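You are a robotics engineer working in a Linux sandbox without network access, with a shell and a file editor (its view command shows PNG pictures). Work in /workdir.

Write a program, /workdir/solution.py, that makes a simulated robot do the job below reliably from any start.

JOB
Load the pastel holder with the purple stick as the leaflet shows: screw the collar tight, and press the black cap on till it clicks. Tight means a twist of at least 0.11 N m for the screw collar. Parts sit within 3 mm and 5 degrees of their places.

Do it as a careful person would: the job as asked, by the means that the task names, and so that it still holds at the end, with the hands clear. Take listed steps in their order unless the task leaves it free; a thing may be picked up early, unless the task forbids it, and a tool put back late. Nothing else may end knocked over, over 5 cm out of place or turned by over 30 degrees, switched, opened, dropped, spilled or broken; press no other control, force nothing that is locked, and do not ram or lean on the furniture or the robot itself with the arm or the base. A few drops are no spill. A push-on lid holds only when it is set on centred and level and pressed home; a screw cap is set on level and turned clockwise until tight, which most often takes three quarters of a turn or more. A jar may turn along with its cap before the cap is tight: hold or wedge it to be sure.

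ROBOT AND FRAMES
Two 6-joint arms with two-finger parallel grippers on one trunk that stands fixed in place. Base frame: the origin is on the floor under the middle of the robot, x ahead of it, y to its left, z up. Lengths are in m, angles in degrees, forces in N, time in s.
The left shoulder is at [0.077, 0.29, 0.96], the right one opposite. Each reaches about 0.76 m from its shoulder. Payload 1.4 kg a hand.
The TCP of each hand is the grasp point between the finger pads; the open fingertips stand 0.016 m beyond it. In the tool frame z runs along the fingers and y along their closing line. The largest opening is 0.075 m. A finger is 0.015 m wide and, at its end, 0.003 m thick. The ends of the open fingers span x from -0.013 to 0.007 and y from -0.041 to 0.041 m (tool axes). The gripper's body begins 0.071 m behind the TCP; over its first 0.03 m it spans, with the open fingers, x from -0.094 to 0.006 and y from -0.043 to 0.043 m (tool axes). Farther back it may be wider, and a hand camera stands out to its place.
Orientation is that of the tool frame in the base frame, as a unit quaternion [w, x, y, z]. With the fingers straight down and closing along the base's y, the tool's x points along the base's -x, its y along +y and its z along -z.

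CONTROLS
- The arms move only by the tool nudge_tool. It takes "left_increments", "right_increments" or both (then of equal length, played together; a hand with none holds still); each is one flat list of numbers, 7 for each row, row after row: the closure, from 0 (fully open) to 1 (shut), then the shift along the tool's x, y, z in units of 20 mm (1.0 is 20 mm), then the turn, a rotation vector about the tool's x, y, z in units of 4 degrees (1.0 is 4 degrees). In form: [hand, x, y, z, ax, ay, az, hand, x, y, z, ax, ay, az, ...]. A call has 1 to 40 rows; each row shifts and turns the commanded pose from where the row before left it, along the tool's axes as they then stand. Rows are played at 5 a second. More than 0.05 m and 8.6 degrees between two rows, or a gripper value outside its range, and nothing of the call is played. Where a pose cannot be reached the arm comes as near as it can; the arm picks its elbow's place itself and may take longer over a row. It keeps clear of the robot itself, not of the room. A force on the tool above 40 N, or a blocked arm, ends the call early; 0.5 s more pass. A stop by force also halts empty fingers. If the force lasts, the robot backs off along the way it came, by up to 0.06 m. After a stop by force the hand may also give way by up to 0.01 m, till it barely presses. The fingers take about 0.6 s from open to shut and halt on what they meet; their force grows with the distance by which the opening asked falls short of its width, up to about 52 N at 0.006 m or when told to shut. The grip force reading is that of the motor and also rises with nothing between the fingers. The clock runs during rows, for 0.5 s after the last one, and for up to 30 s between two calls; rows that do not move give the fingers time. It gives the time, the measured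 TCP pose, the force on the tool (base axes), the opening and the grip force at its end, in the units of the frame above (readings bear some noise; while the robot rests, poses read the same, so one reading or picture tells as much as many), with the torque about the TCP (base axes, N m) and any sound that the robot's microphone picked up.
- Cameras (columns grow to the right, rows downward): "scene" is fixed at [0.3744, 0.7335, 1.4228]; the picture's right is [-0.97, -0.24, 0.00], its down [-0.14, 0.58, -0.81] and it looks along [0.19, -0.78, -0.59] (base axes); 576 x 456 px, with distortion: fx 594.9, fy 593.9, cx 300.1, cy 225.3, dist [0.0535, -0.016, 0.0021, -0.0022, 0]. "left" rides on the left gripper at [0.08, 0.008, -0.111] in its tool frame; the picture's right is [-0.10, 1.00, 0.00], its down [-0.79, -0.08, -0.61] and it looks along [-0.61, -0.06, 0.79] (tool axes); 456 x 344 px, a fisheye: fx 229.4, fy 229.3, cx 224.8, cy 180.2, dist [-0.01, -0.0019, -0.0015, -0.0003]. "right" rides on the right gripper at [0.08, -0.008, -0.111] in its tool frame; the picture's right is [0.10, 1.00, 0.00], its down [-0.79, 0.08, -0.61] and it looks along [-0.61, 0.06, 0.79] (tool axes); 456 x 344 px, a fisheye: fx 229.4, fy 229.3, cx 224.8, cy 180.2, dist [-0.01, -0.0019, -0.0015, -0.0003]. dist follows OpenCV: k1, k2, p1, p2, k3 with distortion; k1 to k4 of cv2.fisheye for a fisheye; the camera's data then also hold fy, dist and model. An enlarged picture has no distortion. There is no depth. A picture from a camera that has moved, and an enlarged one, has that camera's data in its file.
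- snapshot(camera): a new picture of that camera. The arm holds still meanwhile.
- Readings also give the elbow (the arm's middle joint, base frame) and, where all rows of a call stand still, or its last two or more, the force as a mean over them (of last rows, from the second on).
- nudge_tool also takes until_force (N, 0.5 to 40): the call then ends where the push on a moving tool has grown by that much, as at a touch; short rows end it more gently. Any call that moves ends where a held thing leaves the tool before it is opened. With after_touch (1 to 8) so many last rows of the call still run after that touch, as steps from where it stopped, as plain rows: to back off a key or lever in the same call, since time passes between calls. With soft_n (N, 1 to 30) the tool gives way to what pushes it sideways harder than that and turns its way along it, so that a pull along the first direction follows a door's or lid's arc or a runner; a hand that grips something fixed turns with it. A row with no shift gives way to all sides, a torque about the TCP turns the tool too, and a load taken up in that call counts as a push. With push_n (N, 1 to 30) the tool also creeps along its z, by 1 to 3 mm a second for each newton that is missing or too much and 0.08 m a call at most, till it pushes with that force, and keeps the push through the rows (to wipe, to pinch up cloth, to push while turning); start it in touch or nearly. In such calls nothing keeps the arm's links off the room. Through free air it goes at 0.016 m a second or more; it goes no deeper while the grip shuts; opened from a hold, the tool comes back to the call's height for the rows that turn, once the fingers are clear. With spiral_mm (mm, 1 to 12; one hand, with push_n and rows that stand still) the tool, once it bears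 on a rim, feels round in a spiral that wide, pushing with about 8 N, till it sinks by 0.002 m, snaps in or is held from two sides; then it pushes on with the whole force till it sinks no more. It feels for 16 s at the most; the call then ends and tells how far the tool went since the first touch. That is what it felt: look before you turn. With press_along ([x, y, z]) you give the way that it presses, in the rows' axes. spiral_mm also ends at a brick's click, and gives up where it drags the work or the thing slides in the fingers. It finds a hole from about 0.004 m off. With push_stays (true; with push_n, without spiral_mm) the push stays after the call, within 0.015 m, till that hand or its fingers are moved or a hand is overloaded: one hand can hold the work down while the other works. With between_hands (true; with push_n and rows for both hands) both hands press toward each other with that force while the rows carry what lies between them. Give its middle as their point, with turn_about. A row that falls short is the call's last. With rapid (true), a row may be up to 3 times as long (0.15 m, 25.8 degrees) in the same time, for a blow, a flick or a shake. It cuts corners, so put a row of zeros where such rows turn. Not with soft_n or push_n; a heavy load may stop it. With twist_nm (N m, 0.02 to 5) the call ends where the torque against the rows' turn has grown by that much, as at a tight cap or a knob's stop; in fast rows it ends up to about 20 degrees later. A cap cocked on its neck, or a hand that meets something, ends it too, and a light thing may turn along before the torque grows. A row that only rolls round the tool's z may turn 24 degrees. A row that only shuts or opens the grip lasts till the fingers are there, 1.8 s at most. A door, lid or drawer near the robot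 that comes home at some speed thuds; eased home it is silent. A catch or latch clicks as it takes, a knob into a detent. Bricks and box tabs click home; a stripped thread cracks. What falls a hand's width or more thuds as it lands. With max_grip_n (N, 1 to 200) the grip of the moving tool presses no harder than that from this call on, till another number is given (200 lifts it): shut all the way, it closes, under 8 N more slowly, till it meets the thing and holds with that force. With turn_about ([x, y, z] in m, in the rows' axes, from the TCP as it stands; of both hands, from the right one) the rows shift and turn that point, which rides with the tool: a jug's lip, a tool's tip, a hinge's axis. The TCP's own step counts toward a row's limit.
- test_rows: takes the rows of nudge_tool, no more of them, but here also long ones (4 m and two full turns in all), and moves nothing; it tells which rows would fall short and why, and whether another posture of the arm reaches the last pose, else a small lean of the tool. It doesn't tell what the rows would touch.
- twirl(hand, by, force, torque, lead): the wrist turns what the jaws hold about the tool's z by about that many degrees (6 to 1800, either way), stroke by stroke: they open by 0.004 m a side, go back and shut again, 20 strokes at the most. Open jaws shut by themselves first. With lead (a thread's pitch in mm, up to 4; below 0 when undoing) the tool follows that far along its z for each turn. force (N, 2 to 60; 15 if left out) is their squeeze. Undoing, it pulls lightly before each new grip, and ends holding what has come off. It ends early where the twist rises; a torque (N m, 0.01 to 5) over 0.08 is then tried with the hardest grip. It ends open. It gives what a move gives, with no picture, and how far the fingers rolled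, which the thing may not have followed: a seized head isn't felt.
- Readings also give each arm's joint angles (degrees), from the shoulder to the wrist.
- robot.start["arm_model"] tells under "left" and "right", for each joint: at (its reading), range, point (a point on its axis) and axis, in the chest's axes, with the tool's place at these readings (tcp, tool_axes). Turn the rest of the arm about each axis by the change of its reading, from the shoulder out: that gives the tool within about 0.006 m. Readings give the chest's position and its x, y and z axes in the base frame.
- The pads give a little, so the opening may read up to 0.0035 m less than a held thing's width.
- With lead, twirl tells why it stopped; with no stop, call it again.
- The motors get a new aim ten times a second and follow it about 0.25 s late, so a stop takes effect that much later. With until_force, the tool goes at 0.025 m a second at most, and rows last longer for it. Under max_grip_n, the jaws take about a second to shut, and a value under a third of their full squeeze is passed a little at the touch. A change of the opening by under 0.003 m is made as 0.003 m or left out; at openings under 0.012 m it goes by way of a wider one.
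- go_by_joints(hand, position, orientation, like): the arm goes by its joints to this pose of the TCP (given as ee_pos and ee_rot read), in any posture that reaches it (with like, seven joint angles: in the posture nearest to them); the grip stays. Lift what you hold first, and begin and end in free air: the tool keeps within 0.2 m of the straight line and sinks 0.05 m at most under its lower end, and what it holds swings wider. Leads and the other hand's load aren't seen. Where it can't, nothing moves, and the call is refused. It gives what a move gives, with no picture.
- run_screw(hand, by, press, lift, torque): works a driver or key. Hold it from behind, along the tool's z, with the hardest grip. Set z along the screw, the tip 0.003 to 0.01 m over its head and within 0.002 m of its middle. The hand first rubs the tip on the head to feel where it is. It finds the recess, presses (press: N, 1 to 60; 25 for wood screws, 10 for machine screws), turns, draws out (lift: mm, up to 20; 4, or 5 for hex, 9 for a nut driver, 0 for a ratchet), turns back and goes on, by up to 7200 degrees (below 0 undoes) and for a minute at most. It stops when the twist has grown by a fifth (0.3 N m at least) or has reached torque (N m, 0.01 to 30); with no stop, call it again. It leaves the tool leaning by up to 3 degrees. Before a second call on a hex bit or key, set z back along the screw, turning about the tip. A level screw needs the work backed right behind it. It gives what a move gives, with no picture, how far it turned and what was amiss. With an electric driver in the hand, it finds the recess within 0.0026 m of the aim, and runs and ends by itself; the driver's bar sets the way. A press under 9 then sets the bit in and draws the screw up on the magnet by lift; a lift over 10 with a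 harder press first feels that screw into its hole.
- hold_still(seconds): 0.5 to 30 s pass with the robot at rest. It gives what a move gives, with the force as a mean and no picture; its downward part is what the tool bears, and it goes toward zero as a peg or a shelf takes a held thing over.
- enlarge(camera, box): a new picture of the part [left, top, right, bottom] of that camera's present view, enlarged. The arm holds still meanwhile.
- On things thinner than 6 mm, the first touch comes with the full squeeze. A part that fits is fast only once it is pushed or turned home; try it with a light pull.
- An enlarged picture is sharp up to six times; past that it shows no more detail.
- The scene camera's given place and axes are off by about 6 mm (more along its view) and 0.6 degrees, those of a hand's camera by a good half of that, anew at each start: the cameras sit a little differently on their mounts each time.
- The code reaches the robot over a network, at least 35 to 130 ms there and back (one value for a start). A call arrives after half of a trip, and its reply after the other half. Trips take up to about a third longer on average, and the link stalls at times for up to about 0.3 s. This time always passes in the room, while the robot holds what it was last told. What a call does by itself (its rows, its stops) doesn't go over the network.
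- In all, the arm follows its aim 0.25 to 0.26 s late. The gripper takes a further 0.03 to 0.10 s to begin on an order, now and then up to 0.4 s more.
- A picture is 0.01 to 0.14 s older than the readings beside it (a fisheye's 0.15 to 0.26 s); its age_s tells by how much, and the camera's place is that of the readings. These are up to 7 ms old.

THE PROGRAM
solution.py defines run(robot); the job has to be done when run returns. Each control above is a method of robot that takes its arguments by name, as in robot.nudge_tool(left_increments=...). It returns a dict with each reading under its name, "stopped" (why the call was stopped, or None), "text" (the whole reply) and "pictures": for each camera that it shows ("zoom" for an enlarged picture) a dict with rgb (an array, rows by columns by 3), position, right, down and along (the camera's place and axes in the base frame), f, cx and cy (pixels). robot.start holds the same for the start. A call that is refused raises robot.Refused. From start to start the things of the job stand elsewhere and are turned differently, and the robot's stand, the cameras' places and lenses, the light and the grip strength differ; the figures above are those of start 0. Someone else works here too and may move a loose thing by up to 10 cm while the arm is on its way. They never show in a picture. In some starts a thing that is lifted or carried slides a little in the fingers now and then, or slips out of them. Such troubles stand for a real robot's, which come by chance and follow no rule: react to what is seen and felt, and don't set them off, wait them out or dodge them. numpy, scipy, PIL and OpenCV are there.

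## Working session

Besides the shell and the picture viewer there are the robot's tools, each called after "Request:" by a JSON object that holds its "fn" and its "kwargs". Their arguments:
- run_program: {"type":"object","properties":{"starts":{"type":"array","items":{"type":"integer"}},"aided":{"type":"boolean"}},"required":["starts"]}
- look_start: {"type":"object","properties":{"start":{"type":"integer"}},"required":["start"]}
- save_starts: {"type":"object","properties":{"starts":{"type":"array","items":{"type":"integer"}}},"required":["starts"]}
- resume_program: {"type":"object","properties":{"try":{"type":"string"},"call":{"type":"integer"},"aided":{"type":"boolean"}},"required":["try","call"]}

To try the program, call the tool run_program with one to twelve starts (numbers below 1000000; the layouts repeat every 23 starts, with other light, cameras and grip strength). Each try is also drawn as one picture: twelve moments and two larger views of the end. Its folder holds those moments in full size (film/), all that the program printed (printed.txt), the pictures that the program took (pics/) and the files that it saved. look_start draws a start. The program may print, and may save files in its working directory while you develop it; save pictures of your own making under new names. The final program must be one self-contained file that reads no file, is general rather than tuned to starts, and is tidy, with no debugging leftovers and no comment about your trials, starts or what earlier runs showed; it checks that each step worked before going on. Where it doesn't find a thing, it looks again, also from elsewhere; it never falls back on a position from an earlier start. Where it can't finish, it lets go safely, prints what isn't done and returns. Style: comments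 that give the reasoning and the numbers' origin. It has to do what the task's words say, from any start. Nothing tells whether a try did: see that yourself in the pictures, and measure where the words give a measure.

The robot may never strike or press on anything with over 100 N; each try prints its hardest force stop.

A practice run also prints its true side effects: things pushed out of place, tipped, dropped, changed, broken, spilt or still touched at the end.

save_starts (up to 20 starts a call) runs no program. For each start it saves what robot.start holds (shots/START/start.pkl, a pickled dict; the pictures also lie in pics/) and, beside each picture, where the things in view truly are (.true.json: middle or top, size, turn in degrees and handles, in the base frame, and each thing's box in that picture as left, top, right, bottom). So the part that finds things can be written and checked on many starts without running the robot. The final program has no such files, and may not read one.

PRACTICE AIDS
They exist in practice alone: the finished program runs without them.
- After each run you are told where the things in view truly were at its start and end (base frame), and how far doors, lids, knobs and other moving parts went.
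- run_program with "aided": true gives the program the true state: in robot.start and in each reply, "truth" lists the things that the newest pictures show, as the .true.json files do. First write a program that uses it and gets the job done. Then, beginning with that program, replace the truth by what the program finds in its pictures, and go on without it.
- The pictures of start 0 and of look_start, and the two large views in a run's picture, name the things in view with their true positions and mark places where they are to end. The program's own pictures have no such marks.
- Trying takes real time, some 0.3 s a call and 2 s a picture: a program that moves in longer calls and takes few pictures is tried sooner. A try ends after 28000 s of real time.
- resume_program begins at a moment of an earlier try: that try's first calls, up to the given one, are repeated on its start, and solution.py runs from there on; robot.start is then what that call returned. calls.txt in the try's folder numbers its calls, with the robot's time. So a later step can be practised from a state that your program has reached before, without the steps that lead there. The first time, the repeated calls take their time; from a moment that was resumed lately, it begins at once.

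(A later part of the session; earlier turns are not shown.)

```bash
cd /workdir && cat src/d_arm.py; cat dev/dbg.py; cat solution.py
```

```text
# ---------------------------------------------------------------- cameras and arms

class Errors:
    """A linear Kalman filter for the errors of a camera's place and of the arm that carries it."""

    def __init__(self, mean, sd):
        self.x, self.cov = np.array(mean, float), np.diag(np.square(sd))

    def learn(self, B, noise, found, info):
        """found: the twist from the predicted to the fitted camera; info: what the edges gave."""
        S = B @ self.cov @ B.T + noise
        gain = self.cov @ B.T @ np.linalg.inv(S)
        self.x = self.x + gain @ found
        self.cov = self.cov - gain @ (S - np.linalg.inv(np.linalg.inv(S) + info)) @ gain.T


JOINTS = [0, 1, 3, 4, 5, 6]  # of the seven listed angles, the third never moves
MID_POSTURE = np.array([30, 35, 75, 45, 90, 0]) * DEG
OPEN = 0.075


class Arm:
    """Kinematics, calibration and motion of one arm. Poses are true ones unless called 'read'."""

    def __init__(self, rig, hand):
        self.rig, self.hand = rig, hand
        start = rig.reply
        model = start['arm_model'][hand]
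        chest = pose(Rotation.from_matrix(np.array(start['chest axes']).T).as_matrix(), start['chest position'])
        self.zero = np.radians(model['at'])[JOINTS]
        self.axes = unit(np.array(model['axis'])[JOINTS]) @ chest[:3, :3].T
        self.points = apply(chest, np.array(model['point'])[JOINTS])
        self.limits = np.radians(model['range'])[JOINTS]
        self.home = chest @ pose(Rotation.from_matrix(np.array(model['tool_axes']).T).as_matrix(), model['tcp'])
        self.base = self.points[0]
        self.side = np.sign(self.base[1])
        # Columns: per joint an offset, a gain, a bow, a sag under load and a backlash; then the
        # base's place and lean, the two long links' lengths and the camera's mount.
        self.errors = Errors(
            np.r_[np.zeros(18), np.array([0, 0, 0.15, 1, 0.5, 0]) * DEG,
                  np.array([0.2, 0.1, 0.03, 0.03, 0.09, 0.07]) * DEG, np.zeros(13)],
            np.r_[[2 * DEG] * 6, [0.015] * 6, [0.01] * 6, np.array([0.01, 0.2, 0.3, 0.7, 0.7, 0.3]) * DEG,
                  [0.03 * DEG] * 6, [15 * MM] * 3, [1 * DEG] * 2, [2 * MM] * 2,
                  2.5 * MM, 2.5 * MM, 5.5 * MM, [0.3 * DEG] * 3])
        self.command = self.read_pose()
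        self.closure = float(np.clip(1 - self.opening / OPEN, 0, 1))
        self.sense = np.zeros(6)  # the way each joint last moved
        self.drag = np.array([0.25, 1.3, 0.9, 0.8, 0.55, 0.55]) * DEG

    def reading(self, name):
        return self.rig.reply[f'{self.hand}_{name}']

    @property
    def opening(self):
        return self.reading('opening')

    def read_pose(self):
        w, x, y, z = self.reading('ee_rot')
        return pose(Rotation.from_quat([x, y, z, w]).as_matrix(), self.reading('ee_pos'))

    def read_joints(self):
        """The angles, refined by the tool's position, which is read five times as finely."""
        q = np.radians(self.reading('joint angles'))[JOINTS]
        T, J, _ = self.forward(q)
        miss = twist_between(T, self.read_pose())
        W = np.r_[[1 / (0.1 * MM)] * 3, [1 / (0.05 * DEG)] * 3]
        A = J * W[:, None]
        return q + np.linalg.solve(A.T @ A + np.eye(6) / (0.05 * DEG) ** 2, A.T @ (W * miss))

    def forward(self, q):
        """The read pose at these angles, its Jacobian and a point on each joint's axis."""
        R, p = np.eye(3), np.zeros(3)
        axes, points = np.empty((6, 3)), np.empty((6, 3))
        for j in range(6):
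            axes[j], points[j] = R @ self.axes[j], R @ self.points[j] + p
            R = R @ rot(self.axes[j] * (q[j] - self.zero[j]))
            p = points[j] - R @ self.points[j]
        T = pose(R, p) @ self.home
        return T, np.vstack([np.cross(axes, T[:3, 3] - points).T, axes.T]), points

    def error_rates(self, q, sense):
        """The tool's twist per unit of each of the arm's errors."""
        T, J, points = self.forward(q)
        # Weights (N) of upper arm, forearm, wrist and hand, at their middles: only their ratios matter.
        loads = [(15, (points[1] + points[2]) / 2, 1), (10, (points[2] + points[3]) / 2, 2),
                 (5, points[4], 3), (8, T[:3, 3] - 0.11 * T[:3, 2], 5)]
        moment = np.array([sum(w * np.cross(UP, at - points[j]) @ J[3:, j] for w, at, last in loads if last >= j)
                           for j in range(6)])
        off = q - MID_POSTURE
        lean = [np.r_[np.cross(e, T[:3, 3] - self.base), e] for e in np.eye(3)[:2]]
        links = [np.r_[unit(points[j + 1] - points[j]), 0, 0, 0] for j in (1, 2)]
        return np.hstack([J, J * off, J * off ** 2, J * moment, -J * sense, np.eye(6)[:, :3],
                          np.array(lean + links).T])

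    def error(self, q, sense):
        return self.error_rates(q, sense) @ self.errors.x[:-6]

    def tool(self):
        """Where the tool truly is."""
        return twisted(self.read_pose(), self.error(self.read_joints(), self.sense))

    def solve(self, read, seed):
        """Joint angles for a read pose, or None."""
        q = np.array(seed, float)
        weight = np.array([1, 1, 1, 0.2, 0.2, 0.2])
        for _ in range(25):
            T, J, _ = self.forward(q)
            miss = twist_between(T, read) * weight
            if norm(miss) < 0.02 * MM:
                return q
            J = J * weight[:, None]
            step = J.T @ np.linalg.solve(J @ J.T + 1e-5 * np.eye(6), miss)
            q = np.clip(q + step * min(1, 0.5 / np.abs(step).max()), *self.limits.T)
        return None

    def joints_for(self, T, seed=None, sense=None):
        """Joint angles that truly put the tool at T, or None."""
        sense = self.sense if sense is None else sense
        if seed is None:
            seed = self.solve(T, np.r_[-self.side * azimuth(T[:3, 3] - self.base), MID_POSTURE[1:]])
        for _ in range(2):
            if seed is None:
                return None
            seed = self.solve(twisted(T, -self.error(seed, sense)), seed)
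        return seed

    def place_camera(self, view):
        """Corrects a picture of this hand's camera by what is known of the errors."""
        read, tool = self.read_pose(), self.tool()
        mount = self.errors.x[-6:]
        view.T = tool @ inverse(read) @ view.given @ pose(rot(mount[3:]), mount[:3])
        arm = self.error_rates(self.read_joints(), self.sense)
        arm[:3] += np.cross(arm[3:].T, view.eye - tool[:3, 3]).T
        view.rates = np.hstack([arm, block_diag(view.T[:3, :3], view.T[:3, :3])])

    def play(self, reads, **options):
        """Commands these read poses, one a row."""
        for first in range(0, len(reads), 40):
            rows = []
            for T in reads[first:first + 40]:
                step = inverse(self.command) @ T
                rows += [self.closure, *(step[:3, 3] / 0.02), *(rotvec(step[:3, :3]) / (4 * DEG))]
                self.command = T
            self.rig.call('nudge_tool', **{f'{self.hand}_increments': [float(v) for v in rows]}, **options)
            if self.rig.reply['stopped']:
                break
        q = self.read_joints()
        aim = self.solve(self.command, q)
        if aim is not None:
            self.sense = np.where(np.abs(aim - q) > 0.3 * self.drag, np.sign(aim - q), self.sense)
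        return self.rig.reply

    def play_joints(self, path, **options):
        """Commands these joint angles, with rows between where a step would be too long."""
        reads, last = [], self.command
        for q in path:
            T = self.forward(q)[0]
            reads += between(last, T, 0.045, 8 * DEG)
            last = T
        return self.play(reads, **options)

    def move(self, *targets, step=0.025, turn=6 * DEG, rest=1):
        """Goes through the targets on straight lines; each joint is led by its friction's lag."""
        last, q, sense, path = self.tool(), self.read_joints(), self.sense.copy(), []
        for target in targets:
            for T in between(last, target, step, turn):
                new = self.joints_for(T, q, sense)
                if new is None:
                    raise Trouble(f'the {self.hand} arm cannot reach {T[:3, 3].round(3)}')
                sense = np.where(np.abs(new - q) > 0.03 * DEG, np.sign(new - q), sense)
                path.append(new + sense * self.drag)
                q = new
            last = target
        return self.play_joints(path + path[-1:] * rest)

    def grip(self, opening, force=None, rows=3):
        self.closure = float(np.clip(1 - opening / OPEN, 0, 1))
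        self.play([self.command] * rows, **({'max_grip_n': force} if force else {}))


def between(A, B, step, turn):
    """Poses on the straight way from A (left out) to B."""
    twist = twist_between(A, B)
    count = max(1, int(np.ceil(max(norm(twist[:3]) / step, norm(twist[3:]) / turn))))
    return [twisted(A, twist * k / count) for k in range(1, count + 1)]


class Rig:
    """The robot's two arms and three cameras."""

    def __init__(self, robot):
        self.robot, self.reply = robot, robot.start
        self.arms = {hand: Arm(self, hand) for hand in ('left', 'right')}
        self.scene_errors = Errors(np.zeros(6), [10 * MM] * 3 + [0.6 * DEG] * 3)
        self.lenses = {name: View(picture) for name, picture in robot.start['pictures'].items()}
        self.mounts = {hand: inverse(arm.read_pose()) @ self.lenses[hand].given for hand, arm in self.arms.items()}
        self.board = None

    def call(self, name, **arguments):
        self.reply = getattr(self.robot, name)(**arguments)

    def errors(self, camera):
        return self.arms[camera].errors if camera in self.arms else self.scene_errors

    def place(self, camera, view):
        if camera in self.arms:
            self.arms[camera].place_camera(view)
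            view.noise = spread(0.25 * MM, 0.05 * DEG)
        else:
            view.T, view.rates = twisted(view.given, self.scene_errors.x), np.eye(6)
            view.noise = spread(0.02 * MM, 0.002 * DEG)
        view.camera = camera
        view.cov = view.rates @ self.errors(camera).cov @ view.rates.T + view.noise
        view.screens = [s for arm in self.arms.values() for s in gripper_solids(arm.tool(), arm.opening)]
        return view

    def lens(self, camera):
        """The camera as it stands now, without a new picture."""
        view = self.lenses[camera]
        if camera in self.arms:
            view.given = self.arms[camera].read_pose() @ self.mounts[camera]
        return self.place(camera, view)

    def look(self, camera):
        return self.place(camera, View(self.robot.snapshot(camera=camera)['pictures'][camera]))

    def look_at(self, camera, point, width):
        """An enlarged picture, that wide (m) at the point, but at most six times enlarged."""
        lens = self.lens(camera)
        half = min(max(width / 2 * lens.focal[0] / norm(point - lens.eye), 38), 160)
        middle = np.clip(lens.project(point), half, lens.size - half)
        frame = [int(round(v)) for v in (*(middle - half), *(middle + half))]
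        return self.place(camera, View(self.robot.enlarge(camera=camera, box=frame)['pictures']['zoom']))

    def calibrate(self, view, things=()):
        """Learns the camera's errors from the board's outline in this picture."""
        predicted = view.T.copy()
        doubt = np.sqrt(np.trace(view.cov[3:, 3:]) + np.trace(view.cov[:3, :3]) / 0.3 ** 2) * view.focal[0]
        reaches = np.geomspace(np.clip(2 * doubt, 4, 40), 3, 4)
        info, count = locate_camera(view, lambda eye: board_edges(self.board, eye), wood_step, reaches, things)
        if count >= 25:
            self.errors(view.camera).learn(view.rates, view.noise, twist_between(predicted, view.T), info)
            view.cov = np.linalg.inv(np.linalg.inv(view.cov) + info)
        else:
            view.T = predicted
        return count

    def calibrate_mount(self, hand):
        """Learns where the camera sits on its hand from the open fingers' outlines."""
        arm = self.arms[hand]
        tool = arm.tool()
        view = self.look_at(hand, tool[:3, 3] - 0.006 * tool[:3, 2], 0.125)
        rates, noise = view.rates.copy(), spread(0.2 * MM, 0.02 * DEG)
        rates[:, :-6] = 0
        view.cov = rates @ arm.errors.cov @ rates.T + noise
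        predicted = view.T.copy()
        info, count = locate_camera(view, lambda eye: finger_edges(tool, arm.opening), dark_step,
                                    (40, 20, 10, 5, 3), screened=False)
        if count >= 30:
            arm.errors.learn(rates, noise, twist_between(predicted, view.T), info)
        return count


"""dev harness: concatenates src/*.py, logs calls, checkpoints"""
import glob,pickle,sys,time,os,numpy as np,cv2
import types
def load(src='/workdir/src'):
    m=types.ModuleType('sol'); sys.modules['sol']=m
    code=''.join(open(f).read() for f in sorted(glob.glob(src+'/*.py')))
    open('/tmp/sol_cat_%d.py'%os.getuid(),'w').write(code)
    exec(compile(code,'/tmp/sol_cat_%d.py'%os.getuid(),'exec'),m.__dict__); return m
S=load(); globals().update({k:v for k,v in S.__dict__.items() if not k.startswith('__')})
np.set_printoptions(precision=1,suppress=True,linewidth=220)
class Spy:
    def __init__(s,robot):
        s.r=robot; s.start=robot.start; s.Refused=robot.Refused; s.n=0; s.f=open('log.txt','w'); s.truth=robot.start.get('truth'); s.t0=time.time(); s.pics=[]; s.quiet=False
    def p(s,*a): print(*a,file=s.f); s.f.flush()
    def __getattr__(s,name):
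        def f(**kw):
            r=getattr(s.r,name)(**kw); s.n+=1
            if r.get('truth'): s.truth=r['truth']
            if 't' in r and not s.quiet:
                hs=[h for h in('left','right') if h+'_increments' in kw or kw.get('hand')==h] or ['left','right']
                ex={k:v for k,v in r.items() if not k.startswith(('left_','right_','chest','left joints','right joints')) and k not in('text','t','pictures','truth','stopped')}
                for h in hs: s.p('#%d t%.0f %s%s'%(s.n,r['t'],h[0],'' if name=='nudge_tool' else ' '+name),np.array(r[h+'_ee_pos'])*1e3,'F',np.array(r.get(h+'_mean force',r[h+'_contact_force'])),'M',r[h+'_ft_torque'],'op %.0f/%.0f'%(r[h+'_opening']*1e3,r[h+'_grasp_force']),r['stopped'] or '',ex or '')
            return r
        return f
    def true(s,name):
        return [t for t in s.truth if name in t['name']][0]
def checkpoint(spy,obj,rig,name=None):
    r=rig.robot; rig.robot=None
    pickle.dump((spy.n,obj),open('ck_%s.pkl'%(name or spy.n),'wb')); rig.robot=r; spy.p('CHECKPOINT',name or '',spy.n)
def draw(view,things,scale=1,others=(),color=(0,0,255)):
    im=cv2.resize(view.rgb[...,::-1].astype(np.uint8),None,fx=scale,fy=scale,interpolation=cv2.INTER_CUBIC)
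    for t in things:
        P,_=t.shape.edges(apply(inverse(t.T),view.eye)); P=apply(t.T,P)
        for u in view.project(P[view.sees(P,(*things,*others))]): cv2.circle(im,tuple(int(round(a*4)) for a in (u+.5)*scale-.5),3,color,-1,cv2.LINE_AA,2)
    return im
import sys; sys.path.insert(0,'/workdir/dev')
from dbg import *
def run(robot):
    spy=Spy(robot); g=Rig(spy); P=spy.p; out=[]
    tr={t['name']:t for t in robot.start['truth']}
    c=tr['loading board']['centre']; g.board=pose(np.eye(3),[c[0],c[1],BOARD_Z]); B=apply(g.board,SOCKET)
    try:
      for h in('left','right'):
        a=g.arms[h]; hd=azimuth(B-a.base)
        for k,(back,z,dh,lean) in enumerate([(0.2,0.95,-hd,5),(0.15,0.92,0.4,20),(0.12,0.90,-0.3,30)]):
            a.move(pose(tool_axes(hd+dh,lean*DEG),flat(B)-back*level(hd)+z*UP))
            if k==0: P('mount',g.calibrate_mount(h),a.errors.x[-6:-3]*1e3)
            v=g.look(h); T=v.T.copy(); P('cal',g.calibrate(v),twist_between(T,v.T)[:3]*1e3,twist_between(T,v.T)[3:]/DEG*10)
        if h=='left': a.move(pose(tool_axes(0,10*DEG),[0.3,0.35,0.98]))
      a=g.arms['right']
      for n in('collet','screw collar','holder cap','holder barrel'):
        p=np.array(tr[n]['centre'])
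        if 'barrel' in n: p[2]=0.84
        hd=azimuth(p-a.base)
        for dh,lean,d in((0,0,(0.05,0.0)),(0.5,35,(0.035,0.02)),(-0.5,20,(0.04,0.02))):
            T=pose(tool_axes(hd+dh,lean*DEG),p+d[0]*UP-(d[1]+(0.06 if lean==0 else 0))*level(hd+dh))
            if a.joints_for(T) is None: P('skip'); continue
            a.move(shifted(a.tool(),(0.93-a.tool()[2,3])*UP),shifted(T,(0.93-T[2,3])*UP),T)
            v=g.look('right'); T=v.T.copy(); P('cal',g.calibrate(v),twist_between(T,v.T)[:3]*1e3,twist_between(T,v.T)[3:]/DEG*10)
            z=g.look_at('right',p,0.05); z.T=v.T.copy(); z.cov=v.cov; out.append((n,v,z))
    finally: pickle.dump((tr,out),open('views.pkl','wb'))
```

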